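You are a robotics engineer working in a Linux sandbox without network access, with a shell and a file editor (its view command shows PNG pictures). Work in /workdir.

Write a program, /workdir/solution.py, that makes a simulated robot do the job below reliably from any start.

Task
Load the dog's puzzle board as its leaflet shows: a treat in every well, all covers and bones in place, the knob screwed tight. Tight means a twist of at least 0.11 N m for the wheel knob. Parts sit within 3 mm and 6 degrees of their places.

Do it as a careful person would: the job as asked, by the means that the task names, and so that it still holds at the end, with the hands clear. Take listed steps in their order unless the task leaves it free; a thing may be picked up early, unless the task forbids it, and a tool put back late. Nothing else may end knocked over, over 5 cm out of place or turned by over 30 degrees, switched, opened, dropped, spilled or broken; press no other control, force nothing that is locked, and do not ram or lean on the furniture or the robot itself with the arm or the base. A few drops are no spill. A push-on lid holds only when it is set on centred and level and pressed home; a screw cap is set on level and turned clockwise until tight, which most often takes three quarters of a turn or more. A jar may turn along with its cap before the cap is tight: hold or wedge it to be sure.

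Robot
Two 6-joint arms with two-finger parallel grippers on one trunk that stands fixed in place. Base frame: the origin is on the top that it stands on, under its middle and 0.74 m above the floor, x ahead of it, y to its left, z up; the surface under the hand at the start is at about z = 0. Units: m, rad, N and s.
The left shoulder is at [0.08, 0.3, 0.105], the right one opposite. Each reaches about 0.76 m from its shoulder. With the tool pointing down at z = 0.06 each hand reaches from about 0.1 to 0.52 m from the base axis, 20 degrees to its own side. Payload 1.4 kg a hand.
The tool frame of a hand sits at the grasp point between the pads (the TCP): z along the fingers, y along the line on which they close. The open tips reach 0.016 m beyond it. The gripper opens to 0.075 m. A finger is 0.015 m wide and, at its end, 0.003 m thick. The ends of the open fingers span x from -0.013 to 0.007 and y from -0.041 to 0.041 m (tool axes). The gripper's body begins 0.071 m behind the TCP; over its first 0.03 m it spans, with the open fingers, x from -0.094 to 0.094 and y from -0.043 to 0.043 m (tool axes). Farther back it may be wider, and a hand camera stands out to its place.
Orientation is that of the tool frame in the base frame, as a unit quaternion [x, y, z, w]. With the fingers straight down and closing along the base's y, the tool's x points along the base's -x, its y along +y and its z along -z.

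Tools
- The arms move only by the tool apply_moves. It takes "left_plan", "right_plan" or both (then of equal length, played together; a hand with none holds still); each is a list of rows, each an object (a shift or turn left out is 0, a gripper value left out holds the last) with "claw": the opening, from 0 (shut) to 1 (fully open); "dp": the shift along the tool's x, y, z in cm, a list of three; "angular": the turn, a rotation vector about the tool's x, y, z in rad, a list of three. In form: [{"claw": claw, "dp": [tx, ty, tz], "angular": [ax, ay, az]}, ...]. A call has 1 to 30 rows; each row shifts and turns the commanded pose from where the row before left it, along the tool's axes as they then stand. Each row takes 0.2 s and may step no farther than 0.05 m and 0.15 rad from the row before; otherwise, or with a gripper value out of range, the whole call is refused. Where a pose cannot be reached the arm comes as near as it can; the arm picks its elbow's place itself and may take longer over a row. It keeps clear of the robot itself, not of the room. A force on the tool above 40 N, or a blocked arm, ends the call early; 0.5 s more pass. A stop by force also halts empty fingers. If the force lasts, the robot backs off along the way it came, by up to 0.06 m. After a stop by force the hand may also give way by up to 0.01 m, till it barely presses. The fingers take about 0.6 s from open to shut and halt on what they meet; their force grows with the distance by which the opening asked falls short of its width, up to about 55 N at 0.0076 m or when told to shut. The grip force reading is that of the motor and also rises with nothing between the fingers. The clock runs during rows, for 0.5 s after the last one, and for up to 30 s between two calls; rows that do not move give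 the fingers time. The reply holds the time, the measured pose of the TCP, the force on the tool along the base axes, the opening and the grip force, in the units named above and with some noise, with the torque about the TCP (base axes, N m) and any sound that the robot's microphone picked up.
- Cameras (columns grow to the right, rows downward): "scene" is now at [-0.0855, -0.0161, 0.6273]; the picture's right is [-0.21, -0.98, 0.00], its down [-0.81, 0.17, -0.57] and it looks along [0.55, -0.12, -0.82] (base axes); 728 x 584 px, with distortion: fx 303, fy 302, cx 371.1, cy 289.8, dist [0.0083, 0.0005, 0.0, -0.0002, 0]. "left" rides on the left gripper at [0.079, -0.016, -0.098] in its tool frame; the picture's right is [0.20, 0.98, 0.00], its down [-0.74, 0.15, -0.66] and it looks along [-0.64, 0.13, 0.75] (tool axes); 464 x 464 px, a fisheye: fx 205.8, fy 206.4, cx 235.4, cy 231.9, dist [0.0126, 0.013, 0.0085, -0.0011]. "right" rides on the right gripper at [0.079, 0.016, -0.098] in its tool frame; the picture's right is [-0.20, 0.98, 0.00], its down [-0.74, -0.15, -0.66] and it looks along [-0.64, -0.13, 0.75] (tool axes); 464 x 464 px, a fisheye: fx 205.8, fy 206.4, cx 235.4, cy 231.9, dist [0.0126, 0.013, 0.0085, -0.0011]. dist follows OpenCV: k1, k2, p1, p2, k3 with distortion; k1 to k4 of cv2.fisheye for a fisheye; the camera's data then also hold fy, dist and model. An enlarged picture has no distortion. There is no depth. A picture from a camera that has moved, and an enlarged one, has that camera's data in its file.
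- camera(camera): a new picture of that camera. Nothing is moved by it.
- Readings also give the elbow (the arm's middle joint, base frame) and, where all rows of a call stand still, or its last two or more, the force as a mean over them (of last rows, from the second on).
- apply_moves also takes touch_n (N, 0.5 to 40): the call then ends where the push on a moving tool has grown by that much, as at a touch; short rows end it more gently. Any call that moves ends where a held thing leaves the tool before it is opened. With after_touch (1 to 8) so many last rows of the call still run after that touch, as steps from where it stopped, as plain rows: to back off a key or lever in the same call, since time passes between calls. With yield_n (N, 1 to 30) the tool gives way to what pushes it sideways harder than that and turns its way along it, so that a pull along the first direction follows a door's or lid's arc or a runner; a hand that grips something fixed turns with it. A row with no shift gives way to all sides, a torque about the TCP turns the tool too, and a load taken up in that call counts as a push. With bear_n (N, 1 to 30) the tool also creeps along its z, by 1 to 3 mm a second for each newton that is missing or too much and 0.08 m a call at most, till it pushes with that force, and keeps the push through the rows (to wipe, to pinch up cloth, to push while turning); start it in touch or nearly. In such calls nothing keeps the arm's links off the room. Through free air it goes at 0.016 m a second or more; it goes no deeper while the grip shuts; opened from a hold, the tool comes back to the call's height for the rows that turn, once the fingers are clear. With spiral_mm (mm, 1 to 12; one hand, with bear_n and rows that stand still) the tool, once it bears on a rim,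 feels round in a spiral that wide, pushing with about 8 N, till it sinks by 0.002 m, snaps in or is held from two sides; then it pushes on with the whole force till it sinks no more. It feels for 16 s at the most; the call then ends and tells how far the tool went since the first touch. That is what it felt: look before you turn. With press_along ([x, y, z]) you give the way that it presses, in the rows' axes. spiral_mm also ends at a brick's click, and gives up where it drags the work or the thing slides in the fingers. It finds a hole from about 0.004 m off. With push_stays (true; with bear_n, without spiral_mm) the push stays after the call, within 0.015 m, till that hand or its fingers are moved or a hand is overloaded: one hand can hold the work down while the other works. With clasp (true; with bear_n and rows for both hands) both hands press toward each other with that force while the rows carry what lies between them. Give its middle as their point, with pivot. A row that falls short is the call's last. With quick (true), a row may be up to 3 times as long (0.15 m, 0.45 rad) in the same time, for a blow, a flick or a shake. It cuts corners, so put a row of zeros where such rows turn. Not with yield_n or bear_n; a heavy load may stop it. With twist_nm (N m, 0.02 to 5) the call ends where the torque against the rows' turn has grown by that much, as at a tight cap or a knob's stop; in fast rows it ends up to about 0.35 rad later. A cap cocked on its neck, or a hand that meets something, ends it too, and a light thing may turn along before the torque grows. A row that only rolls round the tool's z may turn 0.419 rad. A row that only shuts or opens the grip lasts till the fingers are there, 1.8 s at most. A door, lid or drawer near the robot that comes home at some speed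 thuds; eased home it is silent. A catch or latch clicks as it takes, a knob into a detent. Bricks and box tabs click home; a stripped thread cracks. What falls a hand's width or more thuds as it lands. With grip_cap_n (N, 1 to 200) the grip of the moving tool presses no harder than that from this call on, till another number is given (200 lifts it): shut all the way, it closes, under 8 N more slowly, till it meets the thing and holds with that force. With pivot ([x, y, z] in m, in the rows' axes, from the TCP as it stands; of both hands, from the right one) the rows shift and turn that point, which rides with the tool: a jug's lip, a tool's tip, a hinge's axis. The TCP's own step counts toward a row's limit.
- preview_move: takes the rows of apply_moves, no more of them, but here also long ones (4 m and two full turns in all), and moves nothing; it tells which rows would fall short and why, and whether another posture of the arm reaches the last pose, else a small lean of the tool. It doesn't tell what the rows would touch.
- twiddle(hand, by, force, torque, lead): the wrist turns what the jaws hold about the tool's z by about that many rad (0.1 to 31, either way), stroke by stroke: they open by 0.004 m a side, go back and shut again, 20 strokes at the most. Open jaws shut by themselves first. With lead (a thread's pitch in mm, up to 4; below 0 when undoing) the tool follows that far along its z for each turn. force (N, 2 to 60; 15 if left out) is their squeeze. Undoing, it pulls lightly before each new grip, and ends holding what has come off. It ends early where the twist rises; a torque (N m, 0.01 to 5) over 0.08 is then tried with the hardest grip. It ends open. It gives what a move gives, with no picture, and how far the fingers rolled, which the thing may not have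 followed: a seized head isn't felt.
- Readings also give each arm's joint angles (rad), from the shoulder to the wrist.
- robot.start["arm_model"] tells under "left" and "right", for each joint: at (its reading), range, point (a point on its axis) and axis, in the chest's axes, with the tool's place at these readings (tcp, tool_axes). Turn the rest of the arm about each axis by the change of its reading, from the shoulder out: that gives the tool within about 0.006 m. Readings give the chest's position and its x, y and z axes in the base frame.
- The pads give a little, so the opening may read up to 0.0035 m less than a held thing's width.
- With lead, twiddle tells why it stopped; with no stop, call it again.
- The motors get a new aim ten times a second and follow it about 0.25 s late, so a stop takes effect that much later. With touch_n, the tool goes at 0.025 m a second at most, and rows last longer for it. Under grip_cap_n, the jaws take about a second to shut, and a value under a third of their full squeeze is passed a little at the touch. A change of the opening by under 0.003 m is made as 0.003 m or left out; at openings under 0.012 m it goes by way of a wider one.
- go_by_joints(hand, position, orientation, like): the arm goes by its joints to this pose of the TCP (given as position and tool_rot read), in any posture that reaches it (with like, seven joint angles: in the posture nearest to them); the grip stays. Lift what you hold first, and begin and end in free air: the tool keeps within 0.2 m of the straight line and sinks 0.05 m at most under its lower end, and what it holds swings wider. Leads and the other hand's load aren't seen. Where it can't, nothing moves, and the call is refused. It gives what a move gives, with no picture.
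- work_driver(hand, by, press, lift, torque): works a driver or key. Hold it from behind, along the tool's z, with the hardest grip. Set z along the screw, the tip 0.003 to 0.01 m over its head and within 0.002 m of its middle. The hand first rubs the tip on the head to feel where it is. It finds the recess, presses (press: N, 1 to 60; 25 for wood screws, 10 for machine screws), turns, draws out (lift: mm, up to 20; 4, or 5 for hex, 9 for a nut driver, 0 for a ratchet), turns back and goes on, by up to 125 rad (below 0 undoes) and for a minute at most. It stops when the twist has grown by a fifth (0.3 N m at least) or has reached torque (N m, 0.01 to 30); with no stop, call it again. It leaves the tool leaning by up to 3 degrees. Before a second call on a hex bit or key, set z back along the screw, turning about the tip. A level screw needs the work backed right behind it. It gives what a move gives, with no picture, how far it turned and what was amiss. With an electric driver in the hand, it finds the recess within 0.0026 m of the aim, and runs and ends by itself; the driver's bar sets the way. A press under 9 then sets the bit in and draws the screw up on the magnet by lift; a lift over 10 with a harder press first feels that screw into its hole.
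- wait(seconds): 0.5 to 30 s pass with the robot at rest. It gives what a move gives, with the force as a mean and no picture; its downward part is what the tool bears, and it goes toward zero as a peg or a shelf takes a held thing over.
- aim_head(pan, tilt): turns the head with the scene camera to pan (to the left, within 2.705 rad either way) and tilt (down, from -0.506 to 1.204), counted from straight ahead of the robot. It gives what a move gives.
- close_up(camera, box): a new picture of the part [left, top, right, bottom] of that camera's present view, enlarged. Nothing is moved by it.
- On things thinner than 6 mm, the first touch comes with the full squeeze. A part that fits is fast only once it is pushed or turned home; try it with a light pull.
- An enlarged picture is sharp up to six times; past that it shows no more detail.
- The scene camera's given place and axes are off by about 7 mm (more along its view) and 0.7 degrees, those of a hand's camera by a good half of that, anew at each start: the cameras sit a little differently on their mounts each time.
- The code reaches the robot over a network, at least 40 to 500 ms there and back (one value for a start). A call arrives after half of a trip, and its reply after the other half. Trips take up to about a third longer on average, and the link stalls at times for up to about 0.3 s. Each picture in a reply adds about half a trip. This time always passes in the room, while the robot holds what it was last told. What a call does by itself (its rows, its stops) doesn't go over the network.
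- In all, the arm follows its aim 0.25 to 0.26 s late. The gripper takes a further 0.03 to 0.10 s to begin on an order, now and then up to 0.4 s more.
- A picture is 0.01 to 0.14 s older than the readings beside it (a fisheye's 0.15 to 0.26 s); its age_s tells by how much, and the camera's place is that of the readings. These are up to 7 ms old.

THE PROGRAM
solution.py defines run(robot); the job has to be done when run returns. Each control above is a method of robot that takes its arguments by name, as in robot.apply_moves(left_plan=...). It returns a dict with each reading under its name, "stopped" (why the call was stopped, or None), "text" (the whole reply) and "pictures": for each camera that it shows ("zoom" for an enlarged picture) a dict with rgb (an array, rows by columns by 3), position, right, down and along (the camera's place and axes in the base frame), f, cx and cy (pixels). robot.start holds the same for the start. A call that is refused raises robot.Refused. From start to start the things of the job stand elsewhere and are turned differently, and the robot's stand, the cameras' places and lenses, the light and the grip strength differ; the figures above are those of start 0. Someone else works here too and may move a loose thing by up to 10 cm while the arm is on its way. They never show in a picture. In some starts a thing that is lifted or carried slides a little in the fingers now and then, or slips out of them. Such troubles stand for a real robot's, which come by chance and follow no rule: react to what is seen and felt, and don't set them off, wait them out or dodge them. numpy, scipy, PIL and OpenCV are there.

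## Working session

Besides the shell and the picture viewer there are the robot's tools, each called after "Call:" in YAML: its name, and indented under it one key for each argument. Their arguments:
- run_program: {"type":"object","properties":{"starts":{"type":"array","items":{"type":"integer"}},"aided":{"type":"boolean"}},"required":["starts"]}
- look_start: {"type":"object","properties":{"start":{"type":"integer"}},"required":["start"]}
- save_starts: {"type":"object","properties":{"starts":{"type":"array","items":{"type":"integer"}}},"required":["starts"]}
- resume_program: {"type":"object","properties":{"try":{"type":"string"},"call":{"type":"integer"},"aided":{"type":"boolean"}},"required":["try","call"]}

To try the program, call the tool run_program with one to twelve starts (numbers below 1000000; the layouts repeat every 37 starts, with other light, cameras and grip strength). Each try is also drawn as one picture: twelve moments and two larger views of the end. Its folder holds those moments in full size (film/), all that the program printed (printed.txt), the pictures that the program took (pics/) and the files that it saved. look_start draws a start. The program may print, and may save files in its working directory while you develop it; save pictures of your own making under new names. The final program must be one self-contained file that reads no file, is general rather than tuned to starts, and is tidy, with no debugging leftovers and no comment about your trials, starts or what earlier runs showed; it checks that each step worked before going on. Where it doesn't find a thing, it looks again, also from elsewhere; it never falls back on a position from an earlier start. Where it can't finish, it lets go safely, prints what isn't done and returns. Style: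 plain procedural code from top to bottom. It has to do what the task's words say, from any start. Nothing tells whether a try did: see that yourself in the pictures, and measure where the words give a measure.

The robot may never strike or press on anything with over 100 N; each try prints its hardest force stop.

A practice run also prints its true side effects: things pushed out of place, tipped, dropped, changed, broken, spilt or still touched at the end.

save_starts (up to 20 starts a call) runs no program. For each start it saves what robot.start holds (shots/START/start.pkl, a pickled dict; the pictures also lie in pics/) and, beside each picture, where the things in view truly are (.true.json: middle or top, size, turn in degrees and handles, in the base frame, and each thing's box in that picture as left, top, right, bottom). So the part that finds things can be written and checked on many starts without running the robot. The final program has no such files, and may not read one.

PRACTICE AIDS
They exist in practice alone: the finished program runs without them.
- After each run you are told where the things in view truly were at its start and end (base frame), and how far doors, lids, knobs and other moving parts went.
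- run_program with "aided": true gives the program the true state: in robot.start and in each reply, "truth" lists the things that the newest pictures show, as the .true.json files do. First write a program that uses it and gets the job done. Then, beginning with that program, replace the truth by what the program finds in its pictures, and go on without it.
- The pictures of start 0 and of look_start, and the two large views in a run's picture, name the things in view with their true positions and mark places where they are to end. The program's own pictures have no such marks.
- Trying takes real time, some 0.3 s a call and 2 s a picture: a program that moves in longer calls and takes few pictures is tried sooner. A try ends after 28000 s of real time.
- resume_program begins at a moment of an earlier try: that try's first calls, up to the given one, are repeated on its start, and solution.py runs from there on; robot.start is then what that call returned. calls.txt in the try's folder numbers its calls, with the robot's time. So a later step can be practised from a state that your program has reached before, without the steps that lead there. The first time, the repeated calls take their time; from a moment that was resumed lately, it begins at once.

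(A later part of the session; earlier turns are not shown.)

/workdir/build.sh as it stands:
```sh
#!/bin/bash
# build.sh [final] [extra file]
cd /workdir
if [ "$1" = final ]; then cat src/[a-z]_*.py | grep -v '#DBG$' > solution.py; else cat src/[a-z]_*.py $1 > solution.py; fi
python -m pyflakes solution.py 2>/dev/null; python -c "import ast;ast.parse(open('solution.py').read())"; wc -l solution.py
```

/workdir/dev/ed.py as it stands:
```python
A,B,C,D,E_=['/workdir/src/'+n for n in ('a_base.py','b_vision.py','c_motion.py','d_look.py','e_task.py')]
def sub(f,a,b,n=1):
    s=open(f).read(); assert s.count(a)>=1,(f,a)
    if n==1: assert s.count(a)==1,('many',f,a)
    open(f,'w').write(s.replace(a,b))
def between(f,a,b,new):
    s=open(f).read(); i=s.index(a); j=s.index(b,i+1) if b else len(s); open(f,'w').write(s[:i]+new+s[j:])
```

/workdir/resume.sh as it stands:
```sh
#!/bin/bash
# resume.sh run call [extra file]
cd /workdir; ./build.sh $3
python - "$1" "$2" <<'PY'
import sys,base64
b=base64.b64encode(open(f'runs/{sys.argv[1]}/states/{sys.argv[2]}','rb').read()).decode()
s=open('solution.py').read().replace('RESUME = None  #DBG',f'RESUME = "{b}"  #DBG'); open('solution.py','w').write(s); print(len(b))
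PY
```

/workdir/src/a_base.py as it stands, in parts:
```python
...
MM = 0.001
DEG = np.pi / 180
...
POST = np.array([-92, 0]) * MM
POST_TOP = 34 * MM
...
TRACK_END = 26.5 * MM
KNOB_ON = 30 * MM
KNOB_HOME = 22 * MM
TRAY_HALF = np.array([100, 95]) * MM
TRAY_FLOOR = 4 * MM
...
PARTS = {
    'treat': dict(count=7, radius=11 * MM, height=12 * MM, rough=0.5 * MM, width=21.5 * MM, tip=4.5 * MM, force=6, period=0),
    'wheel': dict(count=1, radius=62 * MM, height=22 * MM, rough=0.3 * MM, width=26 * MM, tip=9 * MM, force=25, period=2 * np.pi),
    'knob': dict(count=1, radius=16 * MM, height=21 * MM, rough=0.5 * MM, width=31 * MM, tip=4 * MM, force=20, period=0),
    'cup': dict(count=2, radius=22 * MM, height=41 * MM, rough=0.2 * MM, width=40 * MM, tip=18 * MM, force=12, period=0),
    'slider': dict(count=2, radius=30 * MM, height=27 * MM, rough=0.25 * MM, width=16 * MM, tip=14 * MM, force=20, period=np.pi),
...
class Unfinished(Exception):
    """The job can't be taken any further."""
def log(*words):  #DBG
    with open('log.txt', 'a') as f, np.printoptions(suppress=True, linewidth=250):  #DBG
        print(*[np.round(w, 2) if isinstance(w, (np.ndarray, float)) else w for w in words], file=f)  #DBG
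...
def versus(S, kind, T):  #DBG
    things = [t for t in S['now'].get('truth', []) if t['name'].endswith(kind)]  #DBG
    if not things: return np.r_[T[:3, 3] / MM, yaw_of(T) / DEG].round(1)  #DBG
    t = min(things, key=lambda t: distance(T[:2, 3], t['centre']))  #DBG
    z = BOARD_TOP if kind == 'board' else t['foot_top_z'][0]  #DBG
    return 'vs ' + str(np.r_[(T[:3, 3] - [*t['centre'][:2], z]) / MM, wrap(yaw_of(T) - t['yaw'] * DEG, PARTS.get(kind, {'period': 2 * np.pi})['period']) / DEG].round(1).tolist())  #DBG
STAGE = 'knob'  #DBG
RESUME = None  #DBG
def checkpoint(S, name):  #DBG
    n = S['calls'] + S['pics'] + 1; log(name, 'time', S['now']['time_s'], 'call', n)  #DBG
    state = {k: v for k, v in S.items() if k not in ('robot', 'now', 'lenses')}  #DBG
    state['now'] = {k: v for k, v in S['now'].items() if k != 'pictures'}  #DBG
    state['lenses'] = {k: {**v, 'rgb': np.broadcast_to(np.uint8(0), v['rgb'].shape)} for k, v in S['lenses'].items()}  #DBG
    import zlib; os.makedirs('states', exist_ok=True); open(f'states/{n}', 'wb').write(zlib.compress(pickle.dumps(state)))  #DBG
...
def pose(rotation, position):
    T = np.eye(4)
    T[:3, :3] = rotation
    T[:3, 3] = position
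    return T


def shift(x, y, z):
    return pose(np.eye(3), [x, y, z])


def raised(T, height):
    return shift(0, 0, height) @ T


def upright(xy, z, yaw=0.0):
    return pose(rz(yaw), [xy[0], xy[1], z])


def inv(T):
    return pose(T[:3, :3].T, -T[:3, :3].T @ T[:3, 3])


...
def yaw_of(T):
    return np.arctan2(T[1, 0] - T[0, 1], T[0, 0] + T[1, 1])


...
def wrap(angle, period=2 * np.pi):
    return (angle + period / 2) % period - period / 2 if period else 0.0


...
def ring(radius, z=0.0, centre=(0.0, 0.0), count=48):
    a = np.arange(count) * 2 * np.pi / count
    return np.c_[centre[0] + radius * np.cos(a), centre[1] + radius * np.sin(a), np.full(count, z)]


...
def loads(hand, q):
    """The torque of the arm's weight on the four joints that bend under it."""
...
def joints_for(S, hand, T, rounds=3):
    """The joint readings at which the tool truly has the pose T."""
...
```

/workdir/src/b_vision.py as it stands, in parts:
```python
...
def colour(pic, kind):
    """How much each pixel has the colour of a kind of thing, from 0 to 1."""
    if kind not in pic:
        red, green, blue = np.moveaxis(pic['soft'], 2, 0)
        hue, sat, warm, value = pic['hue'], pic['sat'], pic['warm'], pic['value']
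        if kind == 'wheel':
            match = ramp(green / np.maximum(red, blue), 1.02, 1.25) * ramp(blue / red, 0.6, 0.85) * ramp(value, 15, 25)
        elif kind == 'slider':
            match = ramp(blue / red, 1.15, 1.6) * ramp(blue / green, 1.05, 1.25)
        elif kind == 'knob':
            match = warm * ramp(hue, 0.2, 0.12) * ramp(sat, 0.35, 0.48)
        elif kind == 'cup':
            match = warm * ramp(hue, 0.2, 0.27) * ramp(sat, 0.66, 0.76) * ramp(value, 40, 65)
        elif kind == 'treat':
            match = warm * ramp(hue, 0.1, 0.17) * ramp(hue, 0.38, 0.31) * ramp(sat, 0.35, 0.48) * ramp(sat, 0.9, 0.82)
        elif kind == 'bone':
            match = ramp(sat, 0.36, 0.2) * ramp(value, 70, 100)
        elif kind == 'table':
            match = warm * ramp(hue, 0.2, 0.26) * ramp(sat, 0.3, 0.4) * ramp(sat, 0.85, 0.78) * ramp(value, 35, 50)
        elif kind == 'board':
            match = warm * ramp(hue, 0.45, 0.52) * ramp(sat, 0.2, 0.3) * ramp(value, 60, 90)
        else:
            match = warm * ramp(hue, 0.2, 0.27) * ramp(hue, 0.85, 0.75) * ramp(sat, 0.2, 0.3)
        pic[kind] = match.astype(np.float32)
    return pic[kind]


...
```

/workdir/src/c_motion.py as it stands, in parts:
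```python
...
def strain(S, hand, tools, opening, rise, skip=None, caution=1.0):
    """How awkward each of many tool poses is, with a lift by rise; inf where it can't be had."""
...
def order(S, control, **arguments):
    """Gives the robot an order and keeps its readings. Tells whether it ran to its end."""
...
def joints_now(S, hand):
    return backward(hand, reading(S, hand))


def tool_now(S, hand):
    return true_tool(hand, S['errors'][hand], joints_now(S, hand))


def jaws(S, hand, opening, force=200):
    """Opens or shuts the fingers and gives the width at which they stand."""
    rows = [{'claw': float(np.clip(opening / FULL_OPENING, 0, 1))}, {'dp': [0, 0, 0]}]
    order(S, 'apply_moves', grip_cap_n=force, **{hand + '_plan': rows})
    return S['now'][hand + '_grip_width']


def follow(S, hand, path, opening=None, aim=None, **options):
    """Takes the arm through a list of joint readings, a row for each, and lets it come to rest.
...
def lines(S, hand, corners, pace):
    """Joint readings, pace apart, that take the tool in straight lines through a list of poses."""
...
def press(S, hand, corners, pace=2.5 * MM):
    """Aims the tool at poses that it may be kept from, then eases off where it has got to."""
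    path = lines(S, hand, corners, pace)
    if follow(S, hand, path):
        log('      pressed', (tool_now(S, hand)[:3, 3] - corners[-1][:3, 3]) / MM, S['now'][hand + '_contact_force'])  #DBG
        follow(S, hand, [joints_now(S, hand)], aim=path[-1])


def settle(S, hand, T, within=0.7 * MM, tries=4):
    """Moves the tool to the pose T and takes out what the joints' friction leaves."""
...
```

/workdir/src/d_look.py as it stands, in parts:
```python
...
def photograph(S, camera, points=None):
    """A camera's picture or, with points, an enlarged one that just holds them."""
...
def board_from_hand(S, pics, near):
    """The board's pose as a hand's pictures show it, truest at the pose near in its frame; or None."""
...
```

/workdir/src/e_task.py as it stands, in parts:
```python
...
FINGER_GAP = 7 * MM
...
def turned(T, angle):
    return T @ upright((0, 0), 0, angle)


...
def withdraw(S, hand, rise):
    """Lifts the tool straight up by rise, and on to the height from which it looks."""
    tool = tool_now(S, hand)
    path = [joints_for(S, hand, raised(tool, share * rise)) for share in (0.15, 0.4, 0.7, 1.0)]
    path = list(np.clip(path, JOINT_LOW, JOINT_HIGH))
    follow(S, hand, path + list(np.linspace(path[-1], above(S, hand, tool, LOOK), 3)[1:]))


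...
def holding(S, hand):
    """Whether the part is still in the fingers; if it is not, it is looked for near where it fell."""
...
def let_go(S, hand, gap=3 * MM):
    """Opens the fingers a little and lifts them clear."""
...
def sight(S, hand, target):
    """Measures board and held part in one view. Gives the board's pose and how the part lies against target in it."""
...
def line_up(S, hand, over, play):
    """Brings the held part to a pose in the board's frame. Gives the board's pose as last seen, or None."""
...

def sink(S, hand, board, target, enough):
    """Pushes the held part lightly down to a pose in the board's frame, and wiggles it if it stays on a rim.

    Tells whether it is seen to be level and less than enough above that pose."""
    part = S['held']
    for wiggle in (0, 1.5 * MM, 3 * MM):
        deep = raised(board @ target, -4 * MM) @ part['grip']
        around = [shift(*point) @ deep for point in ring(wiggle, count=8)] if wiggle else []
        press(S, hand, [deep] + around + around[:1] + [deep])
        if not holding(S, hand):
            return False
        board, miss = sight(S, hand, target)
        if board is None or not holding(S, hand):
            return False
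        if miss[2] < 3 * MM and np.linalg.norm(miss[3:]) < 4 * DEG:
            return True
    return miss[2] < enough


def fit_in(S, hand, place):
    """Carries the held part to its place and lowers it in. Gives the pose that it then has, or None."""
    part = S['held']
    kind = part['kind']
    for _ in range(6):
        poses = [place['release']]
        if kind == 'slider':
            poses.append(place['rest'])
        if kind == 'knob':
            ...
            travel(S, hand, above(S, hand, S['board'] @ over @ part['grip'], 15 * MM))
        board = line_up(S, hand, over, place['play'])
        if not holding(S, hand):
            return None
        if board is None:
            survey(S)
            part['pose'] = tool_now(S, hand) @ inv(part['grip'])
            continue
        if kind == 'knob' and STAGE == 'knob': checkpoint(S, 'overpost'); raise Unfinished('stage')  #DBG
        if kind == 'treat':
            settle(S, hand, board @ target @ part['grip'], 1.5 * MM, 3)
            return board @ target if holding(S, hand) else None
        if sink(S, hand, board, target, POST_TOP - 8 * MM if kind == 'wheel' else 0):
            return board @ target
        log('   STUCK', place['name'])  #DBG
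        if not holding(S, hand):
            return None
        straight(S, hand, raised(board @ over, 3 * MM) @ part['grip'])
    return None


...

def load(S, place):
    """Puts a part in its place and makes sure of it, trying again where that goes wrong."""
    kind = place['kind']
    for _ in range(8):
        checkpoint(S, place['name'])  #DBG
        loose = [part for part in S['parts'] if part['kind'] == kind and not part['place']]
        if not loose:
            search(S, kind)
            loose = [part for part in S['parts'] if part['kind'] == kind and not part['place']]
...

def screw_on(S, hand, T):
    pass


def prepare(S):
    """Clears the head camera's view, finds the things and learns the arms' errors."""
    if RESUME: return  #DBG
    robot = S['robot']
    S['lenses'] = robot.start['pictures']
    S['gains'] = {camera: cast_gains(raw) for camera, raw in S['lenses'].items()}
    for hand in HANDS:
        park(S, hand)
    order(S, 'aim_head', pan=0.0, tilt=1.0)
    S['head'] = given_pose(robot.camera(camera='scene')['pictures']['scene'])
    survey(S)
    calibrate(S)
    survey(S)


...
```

```bash
cd /workdir && cut -c1-260 runs/014_start0/log.txt | grep -v "      board\|      held\|settle\|\[ held" | head -90
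```

```text
     miss [-0.35  0.04  1.59 -0.05 -0.64  0.01]
[{'name': 'wheel knob', 'centre': [0.359, 0.054, 0.083], 'size': [0.032, 0.032, 0.021], 'yaw': -125.0, 'tilt': 1, 'foot_top_z': [0.072, 0.094]}]
      pressed [ 0.36 -0.8   5.89] [1.2, -1.0, 1.2]
     miss [-0.47  0.9   2.93  0.15 -0.9   0.02]
pressed 4 F [-1.4, 1.7, -0.7] Mz -0.05 w 0.03 q6 0.77 z 82.61 yaw 91.73 board [360.0, -40.0, 33.0] -90.0 | wheel [361.0, 52.0, 44.0] -90.0 |  knob [360.0, 54.0, 77.0] -124.0
      pressed [ 0.87 -0.79  8.06] [2.2, -1.5, 3.3]
     miss [ 1.21  0.49  0.12  0.01 -0.76  0.16]
pressed 8 F [3.7, -5.1, 1.6] Mz 0.07 w 0.03 q6 0.76 z 80.27 yaw 91.97 board [360.0, -40.0, 33.0] -90.0 | wheel [361.0, 52.0, 44.0] -90.0 |  knob [360.0, 52.0, 74.0] -123.0
      pressed [-0.24 -1.95 11.68] [-1.1, 1.0, 3.7]
     miss [ 1.27  0.52  0.32  0.75 -1.28  0.04]
pressed 12 F [-1.1, 1.8, -0.6] Mz 0.01 w 0.03 q6 0.77 z 79.65 yaw 91.47 board [360.0, -40.0, 33.0] -90.0 | wheel [361.0, 52.0, 44.0] -90.0 |  knob [360.0, 52.0, 74.0] -123.0
  turn 0 1 F [0.9, -0.4, 0.8] Mz 0.01 w 0.03 q6 1.06 z 79.51 yaw 73.49 board [360.0, -40.0, 33.0] -90.0 | wheel [361.0, 52.0, 44.0] -90.0 |  knob [360.0, 52.0, 74.0] -140.0
  turn 0 2 F [0.5, -0.7, 1.3] Mz 0.05 w 0.03 q6 1.36 z 79.21 yaw 55.54 board [360.0, -40.0, 33.0] -90.0 | wheel [361.0, 52.0, 44.0] -90.0 |  knob [360.0, 52.0, 74.0] -158.0
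  turn 0 3 F [-0.5, 0.8, 0.8] Mz 0.04 w 0.03 q6 1.67 z 79.17 yaw 37.7 board [360.0, -40.0, 33.0] -90.0 | wheel [361.0, 52.0, 44.0] -90.0 |  knob [360.0, 52.0, 74.0] -176.0
  turn 0 4 F [-0.4, 0.1, 0.9] Mz 0.05 w 0.03 q6 2.0 z 79.16 yaw 19.68 board [360.0, -40.0, 33.0] -90.0 | wheel [361.0, 52.0, 44.0] -90.0 |  knob [360.0, 52.0, 74.0] 167.0
regrip 0 F [-2.0, 2.5, -0.6] Mz -0.03 w 0.03 q6 0.77 z 78.66 yaw 91.32 board [360.0, -40.0, 33.0] -90.0 | wheel [361.0, 52.0, 44.0] -90.0 |  knob [360.0, 52.0, 74.0] 166.0
  turn 1 1 F [1.9, -1.6, 1.4] Mz 0.07 w 0.03 q6 1.06 z 78.6 yaw 73.92 board [360.0, -40.0, 33.0] -90.0 | wheel [361.0, 52.0, 44.0] -90.0 |  knob [360.0, 52.0, 74.0] 149.0
  turn 1 2 F [0.2, -1.6, 1.5] Mz 0.01 w 0.03 q6 1.36 z 78.18 yaw 55.96 board [360.0, -40.0, 33.0] -90.0 | wheel [361.0, 52.0, 44.0] -90.0 |  knob [360.0, 52.0, 73.0] 131.0
  turn 1 3 F [-0.3, -1.2, 1.1] Mz 0.03 w 0.03 q6 1.67 z 78.02 yaw 37.81 board [360.0, -40.0, 33.0] -90.0 | wheel [361.0, 52.0, 44.0] -90.0 |  knob [360.0, 52.0, 73.0] 113.0
  turn 1 4 F [1.0, -2.0, 3.8] Mz 0.04 w 0.03 q6 2.0 z 77.82 yaw 19.92 board [360.0, -40.0, 33.0] -90.0 | wheel [361.0, 52.0, 44.0] -90.0 |  knob [360.0, 52.0, 73.0] 94.0
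regrip 1 F [-0.7, -0.8, 0.4] Mz 0.04 w 0.03 q6 0.76 z 77.46 yaw 91.81 board [360.0, -40.0, 33.0] -90.0 | wheel [361.0, 52.0, 44.0] -90.0 |  knob [360.0, 52.0, 73.0] 94.0
  turn 2 1 F [0.4, -1.3, 2.2] Mz 0.04 w 0.03 q6 1.05 z 77.29 yaw 74.08 board [360.0, -40.0, 33.0] -90.0 | wheel [361.0, 52.0, 44.0] -90.0 |  knob [360.0, 52.0, 73.0] 77.0
  turn 2 2 F [1.8, -0.8, 2.4] Mz 0.06 w 0.03 q6 1.36 z 77.15 yaw 55.86 board [360.0, -40.0, 33.0] -90.0 | wheel [361.0, 52.0, 44.0] -90.0 |  knob [360.0, 52.0, 73.0] 59.0
  turn 2 3 F [-0.3, -0.7, 0.3] Mz 0.02 w 0.03 q6 1.67 z 77.22 yaw 37.92 board [360.0, -40.0, 33.0] -90.0 | wheel [361.0, 52.0, 44.0] -90.0 |  knob [360.0, 52.0, 73.0] 41.0
  turn 2 4 F [-0.2, -0.9, 1.5] Mz 0.02 w 0.03 q6 2.0 z 77.0 yaw 19.69 board [360.0, -40.0, 33.0] -90.0 | wheel [361.0, 52.0, 44.0] -90.0 |  knob [360.0, 52.0, 73.0] 22.0
regrip 2 F [2.6, -3.7, 0.5] Mz 0.02 w 0.03 q6 0.76 z 76.16 yaw 91.73 board [360.0, -40.0, 33.0] -90.0 | wheel [361.0, 52.0, 44.0] -90.0 |  knob [360.0, 52.0, 73.0] 22.0
  turn 3 1 F [1.8, -1.9, 1.5] Mz 0.01 w 0.03 q6 1.05 z 75.9 yaw 73.92 board [360.0, -40.0, 33.0] -90.0 | wheel [361.0, 52.0, 44.0] -90.0 |  knob [360.0, 52.0, 73.0] 5.0
  turn 3 2 F [1.8, -1.9, 1.9] Mz 0.03 w 0.03 q6 1.36 z 75.76 yaw 55.6 board [360.0, -40.0, 33.0] -90.0 | wheel [361.0, 52.0, 44.0] -90.0 |  knob [360.0, 52.0, 73.0] -13.0
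  turn 3 3 F [1.2, -1.4, 1.8] Mz 0.08 w 0.03 q6 1.67 z 75.97 yaw 38.07 board [360.0, -40.0, 33.0] -90.0 | wheel [361.0, 52.0, 44.0] -90.0 |  knob [360.0, 52.0, 73.0] -31.0
  turn 3 4 F [0.3, 0.0, 1.6] Mz 0.06 w 0.03 q6 1.99 z 75.59 yaw 19.92 board [360.0, -40.0, 33.0] -90.0 | wheel [361.0, 52.0, 44.0] -90.0 |  knob [360.0, 52.0, 73.0] -49.0
regrip 3 F [-3.5, 3.7, -0.5] Mz 0.05 w 0.03 q6 0.77 z 74.48 yaw 91.48 board [360.0, -40.0, 33.0] -90.0 | wheel [360.0, 52.0, 44.0] -90.0 |  knob [360.0, 52.0, 73.0] -49.0
  turn 4 1 F [5.4, -6.5, 1.9] Mz 0.07 w 0.03 q6 1.06 z 74.79 yaw 73.5 board [360.0, -40.0, 33.0] -90.0 | wheel [360.0, 52.0, 44.0] -90.0 |  knob [360.0, 52.0, 73.0] -67.0
  turn 4 2 F [0.0, -1.0, 2.3] Mz 0.05 w 0.03 q6 1.36 z 74.29 yaw 55.6 board [360.0, -40.0, 33.0] -90.0 | wheel [360.0, 52.0, 44.0] -90.0 |  knob [360.0, 52.0, 73.0] -85.0
  turn 4 3 F [2.3, -3.0, 1.3] Mz 0.08 w 0.03 q6 1.67 z 73.98 yaw 37.71 board [360.0, -40.0, 33.0] -90.0 | wheel [360.0, 52.0, 44.0] -90.0 |  knob [360.0, 52.0, 73.0] -103.0
  turn 4 4 F [0.5, -1.1, 1.0] Mz 0.05 w 0.03 q6 2.0 z 74.15 yaw 19.57 board [360.0, -40.0, 33.0] -90.0 | wheel [360.0, 52.0, 44.0] -90.0 |  knob [360.0, 52.0, 73.0] -121.0
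regrip 4 F [-3.8, 2.4, 0.4] Mz 0.02 w 0.03 q6 0.77 z 73.09 yaw 91.49 board [360.0, -40.0, 33.0] -90.0 | wheel [360.0, 52.0, 44.0] -90.0 |  knob [360.0, 52.0, 73.0] -120.0
  turn 5 1 F [2.2, -1.4, 2.8] Mz 0.04 w 0.03 q6 1.06 z 73.19 yaw 73.76 board [360.0, -40.0, 33.0] -90.0 | wheel [360.0, 52.0, 44.0] -90.0 |  knob [360.0, 52.0, 73.0] -137.0
  turn 5 2 F [1.1, -1.4, 1.3] Mz 0.05 w 0.03 q6 1.36 z 72.87 yaw 55.6 board [360.0, -40.0, 33.0] -90.0 | wheel [360.0, 52.0, 44.0] -90.0 |  knob [360.0, 52.0, 72.0] -155.0
  turn 5 3 F [1.1, -1.4, 2.5] Mz 0.05 w 0.03 q6 1.67 z 72.84 yaw 37.59 board [360.0, -40.0, 33.0] -90.0 | wheel [360.0, 52.0, 44.0] -90.0 |  knob [360.0, 52.0, 72.0] -172.0
  turn 5 4 F [0.9, -1.5, 2.5] Mz 0.03 w 0.03 q6 1.99 z 72.63 yaw 19.8 board [360.0, -40.0, 33.0] -90.0 | wheel [360.0, 52.0, 44.0] -90.0 |  knob [360.0, 52.0, 72.0] 171.0
regrip 5 F [-6.4, 5.6, 1.0] Mz 0.0 w 0.03 q6 0.77 z 72.0 yaw 91.16 board [360.0, -40.0, 33.0] -90.0 | wheel [360.0, 52.0, 44.0] -90.0 |  knob [360.0, 52.0, 72.0] 171.0
  turn 6 1 F [2.2, -1.6, 2.6] Mz 0.08 w 0.03 q6 1.05 z 71.95 yaw 73.91 board [360.0, -40.0, 33.0] -90.0 | wheel [360.0, 52.0, 44.0] -90.0 |  knob [360.0, 52.0, 72.0] 153.0
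  turn 6 2 F [2.1, -1.5, 3.1] Mz 0.05 w 0.03 q6 1.35 z 71.81 yaw 56.22 board [360.0, -40.0, 33.0] -90.0 | wheel [360.0, 52.0, 44.0] -90.0 |  knob [360.0, 52.0, 72.0] 135.0
  turn 6 3 F [0.2, -0.6, 1.5] Mz 0.06 w 0.03 q6 1.67 z 71.55 yaw 37.92 board [360.0, -40.0, 33.0] -90.0 | wheel [360.0, 52.0, 44.0] -90.0 |  knob [360.0, 52.0, 72.0] 117.0
  turn 6 4 F [0.5, -0.7, 1.9] Mz 0.05 w 0.03 q6 1.99 z 71.54 yaw 20.39 board [360.0, -40.0, 33.0] -90.0 | wheel [360.0, 52.0, 44.0] -90.0 |  knob [360.0, 52.0, 72.0] 99.0
regrip 6 F [1.7, -2.0, 1.8] Mz 0.02 w 0.03 q6 0.76 z 71.97 yaw 91.48 board [360.0, -40.0, 33.0] -90.0 | wheel [360.0, 52.0, 44.0] -90.0 |  knob [360.0, 52.0, 72.0] 99.0
end F [-0.7, 0.0, -0.8] Mz -0.03 w 0.04 q6 0.76 z 117.72 yaw 91.73 board [360.0, -40.0, 33.0] -90.0 | wheel [360.0, 52.0, 44.0] -90.0 |  knob [360.0, 52.0, 72.0] 99.0
```

```bash
cd /workdir && cat > dev/exp7.py <<'E'

def truth(S, hand, tag):
    out = []
    for t in S['now'].get('truth', []):
        if t['name'].endswith(('knob', 'wheel', 'board')):
            out.append(f"{t['name'][-5:]} {np.round(np.array(t['centre']) * 1000).astype(int).tolist()} {t['yaw']}")
    T = tool_now(S, hand)
    log(tag, 'F', S['now'][hand + '_contact_force'], 'Mz', S['now'][hand + '_moment'][2], 'z', T[2, 3] / MM, 'yaw', np.arctan2(T[1, 0], T[0, 0]) / DEG, ' | '.join(out))

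def run(robot):
    import zlib, base64
    S = dict(robot=robot); S.update(pickle.loads(zlib.decompress(base64.b64decode(RESUME))))
    hand = S['out']; part = S['held']
    target = turned(upright(POST, KNOB_ON), yaw_of(inv(S['board']) @ part['pose']))
    line_up(S, hand, raised(target, 7 * MM), 0.5 * MM)
    for depth in (4, 8):
        press(S, hand, [raised(S['board'] @ target, -depth * MM) @ part['grip']])
        sight(S, hand, target)
        truth(S, hand, f'pressed {depth}')
    total = 0
    def at(yaw, z): return S['board'] @ upright(POST, z, yaw_of(target) + yaw * DEG) @ part['grip']
    first = 0
    for stroke in range(26):
        z = max(KNOB_ON - 1.25 * MM * total / 360, KNOB_HOME)
        path = lines(S, hand, [at(y, z - 2 * MM) for y in np.arange(first, -71, -5)], 10 * MM)
        done = follow(S, hand, path, twist_nm=0.15)
        truth(S, hand, f'turn {stroke}')
        total += first + 70
        if not done:
            checkpoint(S, 'tight')
            y = wrap(yaw_of(inv(S['board'] @ target) @ tool_now(S, hand) @ inv(part['grip']))) / DEG
            order(S, 'wait', seconds=0.5); truth(S, hand, 'wait')
            for k in range(12):
                order(S, 'apply_moves', **{hand + '_plan': [{'angular': [0, 0, 0.05]}, {'dp': [0, 0, 0]}]})
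                truth(S, hand, f'  more {k}')
                if abs(S['now'][hand + '_moment'][2]) > 0.45: break
            break
        follow(S, hand, [joints_now(S, hand)], aim=path[-1])
        jaws(S, hand, 42 * MM)
        first = 80
        follow(S, hand, lines(S, hand, [at(y, z) for y in np.arange(-60, first + 1, 10)], 10 * MM))
        board_from_hand(S, [photograph(S, hand)], target)
        settle(S, hand, at(first, z), 1 * MM)
        jaws(S, hand, 0, 20)
    jaws(S, hand, 42 * MM)
    S['held'] = None
    withdraw(S, hand, 25 * MM)
    truth(S, hand, 'end')
E
./resume.sh 012_start0 379 dev/exp7.py
```

```text
1817 solution.py
92168
```

Call:
resume_program:
  try: "012_start0"
  call: 379
  aided: true

```text
start 0: the program ran to its end; ended at 694 s after 70 calls; force stops 0; side effects: none; picture: runs/015_start0/film.png
truly, at the start (base frame, m): puzzle board middle [0.36, -0.04, 0.033], turned -90.0 degrees; dog treat middle [0.381, 0.206, 0.01], turned -89.0 degrees; dog treat middle [0.428, 0.235, 0.01], turned -66.0 degrees; dog treat middle [0.427, 0.29, 0.01], turned -43.0 degrees; dog treat middle [0.379, 0.316, 0.01], turned -20.0 degrees; dog treat middle [0.332, 0.288, 0.01], turned 3.0 degrees; dog treat middle [0.333, 0.233, 0.01], turned 26.0 degrees; dog treat middle [0.38, 0.261, 0.01], turned 49.0 degrees; puzzle wheel middle [0.487, -0.388, 0.011], turned -97.0 degrees; hiding cup middle [0.445, -0.269, 0.021], turned 136.0 degrees; hiding cup middle [0.508, 0.014, 0.021], turned -22.0 degrees; puzzle slider middle [0.34, -0.298, 0.014], turned 112.0 degrees; locking bone middle [0.224, -0.284, 0.011], turned -40.0 degrees; puzzle slider middle [0.516, -0.09, 0.014], turned -35.0 degrees; locking bone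 middle [0.332, -0.423, 0.011], turned 83.0 degrees; wheel knob middle [0.127, -0.138, 0.011], turned -36.0 degrees
truly, at the end (base frame, m): puzzle board middle [0.36, -0.04, 0.033], turned -90.0 degrees; dog treat middle [0.316, -0.049, 0.018], turned -65.0 degrees; dog treat middle [0.385, -0.107, 0.018], turned -131.0 degrees; dog treat middle [0.386, -0.164, 0.018], turned -107.0 degrees; dog treat middle [0.403, -0.047, 0.018], turned -155.0 degrees; puzzle wheel middle [0.36, 0.052, 0.044], turned -90.0 degrees; hiding cup middle [0.445, -0.269, 0.021], turned 136.0 degrees; hiding cup middle [0.508, 0.014, 0.021], turned -22.0 degrees; puzzle slider middle [0.34, -0.298, 0.014], turned 112.0 degrees; locking bone middle [0.224, -0.284, 0.011], turned -40.0 degrees; puzzle slider middle [0.516, -0.09, 0.014], turned -35.0 degrees; locking bone middle [0.332, -0.423, 0.011], turned 83.0 degrees; wheel knob middle [0.36, 0.052, 0.071], turned 128.0 degrees; treat tray middle [0.38, 0.261, 0.005], turned -89.0 degrees; puzzle leaflet middle [0.669, -0.049, 0.133], turned -88.0 degrees
```

```bash
cd /workdir && cut -c1-260 runs/015_start0/log.txt | grep -v "      board\|      held\|settle\|\[ held" | head -90
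```

```text
     miss [-0.35  0.04  1.59 -0.05 -0.64  0.01]
      pressed [ 0.17 -0.99  5.59] [-1.4, 1.6, -0.3]
     miss [ 0.38  1.4   2.36  0.46 -0.92 -0.01]
pressed 4 F [1.4, -0.9, -0.2] Mz 0.0 z 82.37 yaw 91.64 board [360, -40, 33] -90.0 | wheel [361, 52, 44] -90.0 |  knob [361, 53, 76] -125.0
      pressed [ 0.63 -0.42  7.94] [1.9, -2.0, 3.2]
     miss [ 1.34  0.61  0.2   0.24 -1.21 -0.14]
pressed 8 F [-2.8, 2.2, -2.7] Mz -0.03 z 79.92 yaw 91.64 board [360, -40, 33] -90.0 | wheel [360, 52, 44] -90.0 |  knob [360, 52, 74] -123.0
turn 0 F [-1.6, 0.4, 0.0] Mz -0.04 z 79.35 yaw 22.03 board [360, -40, 33] -90.0 | wheel [360, 52, 44] -90.0 |  knob [360, 52, 74] 168.0
turn 1 F [-0.2, -1.0, 0.7] Mz 0.03 z 78.26 yaw 22.03 board [360, -40, 33] -90.0 | wheel [360, 52, 44] -90.0 |  knob [360, 52, 73] 18.0
turn 2 F [-0.4, -0.5, 0.9] Mz 0.06 z 79.14 yaw 22.25 board [360, -40, 33] -90.0 | wheel [360, 52, 44] -90.0 |  knob [360, 52, 73] -135.0
turn 3 F [-0.5, -0.7, 3.0] Mz 0.05 z 79.47 yaw 22.48 board [360, -40, 33] -90.0 | wheel [360, 52, 44] -90.0 |  knob [360, 52, 72] 77.0
turn 4 F [0.4, -1.4, 1.7] Mz 0.06 z 78.21 yaw 22.03 board [360, -40, 33] -90.0 | wheel [360, 52, 44] -90.0 |  knob [360, 52, 72] -74.0
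   STOPPED apply_moves 675.4 stopped in row 30 (left hand): the torque grew by the amount asked; the commanded pose is now the measured one
turn 5 F [-0.6, 0.0, -0.3] Mz -0.02 z 77.43 yaw 33.13 board [360, -40, 33] -90.0 | wheel [360, 52, 44] -90.0 |  knob [360, 52, 71] 145.0
tight time 675.4 call 434
wait F [-1.0, -0.5, 0.1] Mz -0.03 z 77.43 yaw 33.13 board [360, -40, 33] -90.0 | wheel [360, 52, 44] -90.0 |  knob [360, 52, 71] 145.0
  more 0 F [0.0, -1.2, 1.2] Mz 0.01 z 77.4 yaw 30.99 board [360, -40, 33] -90.0 | wheel [360, 52, 44] -90.0 |  knob [360, 52, 71] 143.0
  more 1 F [0.9, -1.2, 0.3] Mz 0.09 z 77.43 yaw 28.12 board [360, -40, 33] -90.0 | wheel [360, 52, 44] -90.0 |  knob [360, 52, 71] 140.0
  more 2 F [-0.7, -0.9, 1.0] Mz 0.05 z 77.35 yaw 25.54 board [360, -40, 33] -90.0 | wheel [360, 52, 44] -90.0 |  knob [360, 52, 71] 137.0
  more 3 F [1.4, -1.2, 1.2] Mz 0.05 z 77.48 yaw 22.48 board [360, -40, 33] -90.0 | wheel [360, 52, 44] -90.0 |  knob [360, 52, 71] 134.0
  more 4 F [0.7, -1.4, 1.7] Mz 0.06 z 77.4 yaw 19.46 board [360, -40, 33] -90.0 | wheel [360, 52, 44] -90.0 |  knob [360, 52, 71] 131.0
  more 5 F [2.4, -2.3, 1.3] Mz -0.02 z 77.43 yaw 17.01 board [360, -40, 33] -90.0 | wheel [360, 52, 44] -90.0 |  knob [360, 52, 71] 129.0
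  more 6 F [1.2, -1.1, -0.1] Mz 0.03 z 77.33 yaw 17.01 board [360, -40, 33] -90.0 | wheel [360, 52, 44] -90.0 |  knob [360, 52, 71] 129.0
  more 7 F [-0.4, 0.5, -0.3] Mz 0.02 z 77.32 yaw 17.01 board [360, -40, 33] -90.0 | wheel [360, 52, 44] -90.0 |  knob [360, 52, 71] 128.0
  more 8 F [0.2, -0.9, 1.2] Mz 0.03 z 77.31 yaw 17.01 board [360, -40, 33] -90.0 | wheel [360, 52, 44] -90.0 |  knob [360, 52, 71] 128.0
  more 9 F [1.5, 1.4, 0.0] Mz 0.0 z 77.31 yaw 17.01 board [360, -40, 33] -90.0 | wheel [360, 52, 44] -90.0 |  knob [360, 52, 71] 128.0
  more 10 F [0.8, 0.7, -0.1] Mz 0.03 z 77.32 yaw 16.78 board [360, -40, 33] -90.0 | wheel [360, 52, 44] -90.0 |  knob [360, 52, 71] 128.0
  more 11 F [1.5, 1.0, -0.7] Mz 0.03 z 77.41 yaw 16.78 board [360, -40, 33] -90.0 | wheel [360, 52, 44] -90.0 |  knob [360, 52, 71] 128.0
end F [2.2, -1.4, 0.1] Mz -0.01 z 121.62 yaw 20.75 board [360, -40, 33] -90.0 | wheel [360, 52, 44] -90.0 |  knob [360, 52, 71] 128.0
```

```bash
cd /workdir && python - <<'E'
s=open('dev/exp7.py').read()
i=s.index("        path = lines(S, hand, [at(y, z - 2"); j=s.index("        jaws(S, hand, 42 * MM)\n        first")
s=s[:i]+'''        aim = None; high = 0
        for y0 in np.arange(first, -60, -10 if total > 800 else -200):
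            ys = np.arange(y0 - 5, max(y0 - (10 if total > 800 else 200), -60) - 1, -5)
            path = [joints_for(S, hand, at(y, z - 2 * MM)) for y in ys]
            follow(S, hand, path, aim=aim); aim = path[-1]
            Mz = S['now'][hand + '_moment'][2]
            if abs(Mz) > 0.1 or high or ys[-1] <= -60: truth(S, hand, f'turn {stroke} {ys[-1]}')
            if abs(Mz) > 0.15: high += 1
            if high > 7 or abs(Mz) > 0.6: break
        total += first + 60
        follow(S, hand, [joints_now(S, hand)], aim=path[-1])
        if high > 7 or abs(Mz) > 0.6: break
'''+s[j:]
open('dev/exp7.py','w').write(s)
E
./resume.sh 012_start0 379 dev/exp7.py
```

```text
1815 solution.py
92168
```

Call:
resume_program:
  try: "012_start0"
  call: 379
  aided: true

```text
start 0: the program ran to its end; ended at 1055 s after 272 calls; force stops 0; side effects: none; picture: runs/016_start0/film.png
truly, at the start (base frame, m): puzzle board middle [0.36, -0.04, 0.033], turned -90.0 degrees; dog treat middle [0.381, 0.206, 0.01], turned -89.0 degrees; dog treat middle [0.428, 0.235, 0.01], turned -66.0 degrees; dog treat middle [0.427, 0.29, 0.01], turned -43.0 degrees; dog treat middle [0.379, 0.316, 0.01], turned -20.0 degrees; dog treat middle [0.332, 0.288, 0.01], turned 3.0 degrees; dog treat middle [0.333, 0.233, 0.01], turned 26.0 degrees; dog treat middle [0.38, 0.261, 0.01], turned 49.0 degrees; puzzle wheel middle [0.487, -0.388, 0.011], turned -97.0 degrees; hiding cup middle [0.445, -0.269, 0.021], turned 136.0 degrees; hiding cup middle [0.508, 0.014, 0.021], turned -22.0 degrees; puzzle slider middle [0.34, -0.298, 0.014], turned 112.0 degrees; locking bone middle [0.224, -0.284, 0.011], turned -40.0 degrees; puzzle slider middle [0.516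, -0.09, 0.014], turned -35.0 degrees; locking bone middle [0.332, -0.423, 0.011], turned 83.0 degrees; wheel knob middle [0.127, -0.138, 0.011], turned -36.0 degrees
truly, at the end (base frame, m): puzzle board middle [0.36, -0.04, 0.033], turned -90.0 degrees; dog treat middle [0.317, -0.049, 0.018], turned -65.0 degrees; dog treat middle [0.386, -0.107, 0.018], turned -131.0 degrees; dog treat middle [0.386, -0.164, 0.018], turned -107.0 degrees; dog treat middle [0.403, -0.047, 0.018], turned -155.0 degrees; puzzle wheel middle [0.361, 0.052, 0.044], turned -90.0 degrees; hiding cup middle [0.445, -0.269, 0.021], turned 136.0 degrees; hiding cup middle [0.508, 0.014, 0.021], turned -22.0 degrees; puzzle slider middle [0.34, -0.298, 0.014], turned 112.0 degrees; locking bone middle [0.224, -0.284, 0.011], turned -40.0 degrees; puzzle slider middle [0.516, -0.09, 0.014], turned -35.0 degrees; locking bone middle [0.332, -0.423, 0.011], turned 83.0 degrees; wheel knob middle [0.36, 0.052, 0.066], turned -124.0 degrees; treat tray middle [0.38, 0.261, 0.005], turned -89.0 degrees; puzzle leaflet middle [0.669, -0.049, 0.133], turned -88.0 degrees
```

```bash
cd /workdir && cut -c1-260 runs/016_start0/log.txt | grep -v "      board\|      held\|settle\|\[ held" | head -90
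```

```text
     miss [-0.35  0.04  1.59 -0.05 -0.64  0.01]
      pressed [ 0.17 -0.81  6.  ] [0.1, 0.4, 0.4]
     miss [-0.48  0.68  3.47  0.09 -0.87  0.09]
pressed 4 F [-1.3, 1.6, -0.5] Mz -0.06 z 83.13 yaw 91.73 board [360, -40, 33] -90.0 | wheel [361, 52, 44] -90.0 |  knob [360, 54, 77] -124.0
      pressed [ 0.36 -1.21  8.03] [1.0, -0.1, 2.7]
     miss [ 1.26  0.47  0.24  0.29 -0.93  0.05]
pressed 8 F [0.4, 0.8, 0.6] Mz -0.02 z 79.89 yaw 91.64 board [360, -40, 33] -90.0 | wheel [361, 52, 44] -90.0 |  knob [360, 52, 74] -124.0
turn 0 -60 F [1.4, -0.1, 1.1] Mz -0.02 z 79.39 yaw 32.05 board [360, -40, 33] -90.0 | wheel [361, 52, 44] -90.0 |  knob [360, 52, 74] 177.0
turn 1 -60 F [1.8, -1.8, 1.4] Mz 0.05 z 78.48 yaw 31.83 board [360, -40, 33] -90.0 | wheel [361, 52, 44] -90.0 |  knob [360, 52, 73] 38.0
turn 2 -60 F [1.6, -2.3, 1.7] Mz 0.09 z 79.08 yaw 32.05 board [360, -40, 33] -90.0 | wheel [361, 52, 44] -90.0 |  knob [360, 52, 73] -101.0
turn 3 -60 F [1.1, -1.9, 2.5] Mz 0.09 z 79.65 yaw 32.05 board [360, -40, 33] -90.0 | wheel [361, 52, 44] -90.0 |  knob [360, 52, 72] 119.0
turn 4 -60 F [1.3, -1.2, 2.6] Mz 0.07 z 80.17 yaw 32.41 board [360, -40, 33] -90.0 | wheel [361, 52, 44] -90.0 |  knob [360, 52, 72] -21.0
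turn 5 -60 F [1.4, -2.3, 2.4] Mz 0.08 z 77.69 yaw 32.19 board [360, -40, 33] -90.0 | wheel [361, 52, 44] -90.0 |  knob [360, 52, 71] -162.0
turn 6 -60 F [1.4, -2.7, 0.9] Mz 0.06 z 76.48 yaw 31.69 board [360, -40, 33] -90.0 | wheel [361, 52, 44] -90.0 |  knob [360, 52, 71] 56.0
turn 7 -60 F [0.6, -2.1, 2.5] Mz 0.07 z 78.0 yaw 32.41 board [360, -40, 33] -90.0 | wheel [361, 52, 44] -90.0 |  knob [360, 52, 70] -82.0
turn 8 -60 F [1.5, -2.1, 2.0] Mz 0.05 z 76.42 yaw 32.41 board [360, -40, 33] -90.0 | wheel [361, 52, 44] -90.0 |  knob [360, 52, 70] 142.0
turn 9 -60 F [-0.1, 0.1, 0.9] Mz 0.03 z 76.69 yaw 32.05 board [360, -40, 33] -90.0 | wheel [361, 52, 44] -90.0 |  knob [360, 52, 69] 6.0
turn 10 -60 F [1.2, -1.8, 0.9] Mz 0.03 z 74.86 yaw 32.3 board [360, -40, 33] -90.0 | wheel [361, 52, 44] -90.0 |  knob [360, 52, 69] -129.0
turn 11 -60 F [-0.9, 1.4, 1.4] Mz -0.04 z 74.08 yaw 32.17 board [360, -40, 33] -90.0 | wheel [361, 52, 44] -90.0 |  knob [360, 52, 68] 96.0
turn 12 -60 F [1.9, -1.6, 2.0] Mz 0.05 z 74.4 yaw 32.05 board [360, -40, 33] -90.0 | wheel [361, 52, 44] -90.0 |  knob [360, 52, 68] -39.0
turn 13 -60 F [0.7, -1.3, 2.0] Mz 0.03 z 73.31 yaw 32.05 board [360, -40, 33] -90.0 | wheel [361, 52, 44] -90.0 |  knob [360, 52, 67] -174.0
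turn 14 -60 F [0.3, -2.1, 1.7] Mz -0.05 z 74.05 yaw 32.41 board [360, -40, 33] -90.0 | wheel [361, 52, 44] -90.0 |  knob [360, 52, 67] 51.0
turn 15 -60 F [0.6, -0.1, 0.6] Mz 0.01 z 72.34 yaw 32.3 board [360, -40, 33] -90.0 | wheel [361, 52, 44] -90.0 |  knob [360, 52, 66] -84.0
turn 16 50 F [-2.1, 2.5, -0.2] Mz 0.15 z 73.33 yaw 142.59 board [360, -40, 33] -90.0 | wheel [361, 52, 44] -90.0 |  knob [360, 52, 66] -108.0
turn 16 40 F [-1.0, 1.1, 1.5] Mz 0.17 z 73.4 yaw 133.01 board [360, -40, 33] -90.0 | wheel [361, 52, 44] -90.0 |  knob [360, 52, 66] -117.0
turn 16 30 F [1.1, -0.6, 2.6] Mz 0.3 z 73.37 yaw 124.09 board [360, -40, 33] -90.0 | wheel [361, 52, 44] -90.0 |  knob [360, 52, 66] -124.0
turn 16 20 F [1.4, -1.8, 2.8] Mz 0.52 z 73.24 yaw 115.36 board [360, -40, 33] -90.0 | wheel [361, 52, 44] -90.0 |  knob [360, 52, 66] -124.0
turn 16 10 F [3.4, -2.6, 3.5] Mz 0.31 z 73.59 yaw 104.24 board [360, -40, 33] -90.0 | wheel [361, 52, 44] -90.0 |  knob [360, 52, 66] -124.0
turn 16 0 F [1.6, -0.9, 2.5] Mz 0.22 z 73.24 yaw 93.83 board [360, -40, 33] -90.0 | wheel [361, 52, 44] -90.0 |  knob [360, 52, 66] -124.0
turn 16 -10 F [0.1, 2.4, 0.7] Mz 0.08 z 73.32 yaw 82.79 board [360, -40, 33] -90.0 | wheel [361, 52, 44] -90.0 |  knob [360, 52, 66] -124.0
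turn 16 -20 F [0.9, -0.2, 2.7] Mz 0.45 z 73.16 yaw 75.05 board [360, -40, 33] -90.0 | wheel [361, 52, 44] -90.0 |  knob [360, 52, 66] -124.0
turn 16 -30 F [2.4, -0.1, 2.2] Mz 0.44 z 73.16 yaw 64.99 board [360, -40, 33] -90.0 | wheel [361, 52, 44] -90.0 |  knob [360, 52, 66] -124.0
turn 16 -40 F [3.3, 0.7, 2.4] Mz 0.16 z 73.66 yaw 53.73 board [360, -40, 33] -90.0 | wheel [361, 52, 44] -90.0 |  knob [360, 52, 66] -124.0
end F [0.4, 0.7, -1.0] Mz 0.01 z 115.39 yaw 53.88 board [360, -40, 33] -90.0 | wheel [361, 52, 44] -90.0 |  knob [360, 52, 66] -124.0
```

```bash
cd /workdir && python - <<'E'
import sys; sys.path.insert(0,'dev')
from ed import *
sub(A,"KNOB_ON = 30 * MM\nKNOB_HOME = 22 * MM\n","KNOB_ON = 30.5 * MM\nKNOB_HOME = 22.5 * MM\nTHREAD_PITCH = 1.25 * MM\nTIGHT = 0.2\n")
between(E_,"def sink(","def fit_in(",'''def sink(S, hand, board, target, enough):
    """Pushes the held part lightly down to a pose in the board's frame, and wiggles it if it stays on a rim.

    Tells whether it is seen to end less than enough above that pose."""
    part = S['held']
    for push, wiggle in np.array([(6, 0), (8, 1.5), (9, 3)]) * MM:
        deep = raised(board @ target, -push) @ part['grip']
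        around = [shift(*point) @ deep for point in ring(wiggle, count=8)] if wiggle else []
        press(S, hand, [deep] + around + around[:1] + [deep])
        if not holding(S, hand):
            return False
        board, miss = sight(S, hand, target)
        if board is None:
            return False
        if miss[2] < 0.6 * min(enough, 4 * MM) and np.linalg.norm(miss[3:]) < 4 * DEG:
            return True
    return miss[2] < enough


''')
sub(E_,"POST_TOP - 8 * MM if kind == 'wheel' else 0):","{'wheel': POST_TOP - 8 * MM, 'knob': 2.6 * MM}.get(kind, 4 * MM)):")
sub(E_,"        if kind == 'knob' and STAGE == 'knob': checkpoint(S, 'overpost'); raise Unfinished('stage')  #DBG\n","")
between(E_,"def screw_on(","def prepare(","")
sub(E_,"def load(",'''def stroke_yaws(S, hand, yaw):
    """The held knob's yaws in the board's frame, clockwise, on the longest stroke through yaw that the hand can make."""
    part = S['held']
    yaws = yaw - np.arange(-40, 41) * 5 * DEG
    tools = np.array([S['board'] @ upright(POST, KNOB_HOME, a) @ part['grip'] for a in yaws])
    cost = strain(S, hand, tools, part['width'] + 2 * FINGER_GAP, KNOB_ON - KNOB_HOME, part, 0.8)
    runs = ndimage.label((cost < min(cost[40], 5) + 2.5) | (yaws == yaws[40]))[0]
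    return yaws[runs == runs[40]]


def turn_knob(S, hand, tools, limit=None):
    """Turns the knob through a list of tool poses. Gives how many were passed and the twist against the last.

    With a limit it goes step by step and stops where the twist reaches that; else a rise of the twist ends it."""
    path = [joints_for(S, hand, T) for T in tools]
    aim = None
    for steps in [path] if limit is None else [[q] for q in path]:
        ran = follow(S, hand, steps, aim=aim, twist_nm=TIGHT if limit is None else 3 * TIGHT)
        aim = steps[-1] if ran else None
        felt = S['now'][hand + '_moment'][2]
        if limit is not None and (felt >= limit or not ran):
            break
    passed = 1 + int(np.argmin([abs(q - joints_now(S, hand)).max() for q in path]))
    if aim is not None:
        follow(S, hand, [joints_now(S, hand)], aim=aim)
    return passed, felt


def screw_on(S, hand, T):
    """Turns the knob, held on the post at the pose T, clockwise stroke by stroke. Tells whether it got tight."""
    part = S['held']
    yaw = yaw_of(inv(S['board']) @ T)
    yaws = stroke_yaws(S, hand, yaw)
    stroke = yaws[yaws < yaw - DEG]
    turns, idle, limit = 0.0, [0.05], None

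    def tool_at(yaw, push=0.0):
        return S['board'] @ upright(POST, max(KNOB_ON - THREAD_PITCH * turns, KNOB_HOME) - push, yaw) @ part['grip']

    for _ in range(70 if len(yaws) > 6 else 0):
        if len(stroke):
            passed, felt = turn_knob(S, hand, [tool_at(a, 2 * MM) for a in stroke], limit)
            turns += passed * 5 / 360
            log('     stroke', passed * 5, 'of', len(stroke) * 5, 'turns', turns, 'felt', felt, limit, S['now'][hand + '_contact_force'], versus(S, 'knob', tool_now(S, hand) @ inv(part['grip'])))  #DBG
            yaw = stroke[passed - 1]
            if limit is not None and felt >= limit:
                return True
            limit = np.median(idle) + TIGHT if passed < len(stroke) - 1 or felt > np.median(idle) + 0.5 * TIGHT else None
            idle.append(np.clip(felt, 0, 0.15))
        if turns > 11:
            break
        jaws(S, hand, part['width'] + 2 * FINGER_GAP)
        follow(S, hand, [joints_for(S, hand, tool_at(a)) for a in yaws[yaws > yaw - DEG][::-1]])
        board_from_hand(S, [photograph(S, hand)], upright(POST, KNOB_HOME))
        settle(S, hand, tool_at(yaws[0]), 1 * MM, 3)
        if abs(jaws(S, hand, 0, PARTS['knob']['force']) - part['width']) > 4 * MM:
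            break
        stroke = yaws[1:] if limit is None else yaws[1:13]
    return False


def load(''')
sub(E_,"""        if kind == 'knob':
            screw_on(S, hand, T)
""","""        if kind == 'knob' and not screw_on(S, hand, T):
            let_go(S, hand)
            raise Unfinished('the knob would not get tight')
""")
sub(A,"STAGE = 'knob'","STAGE = 'all'")
E
./build.sh
```

```text
1828 solution.py
```

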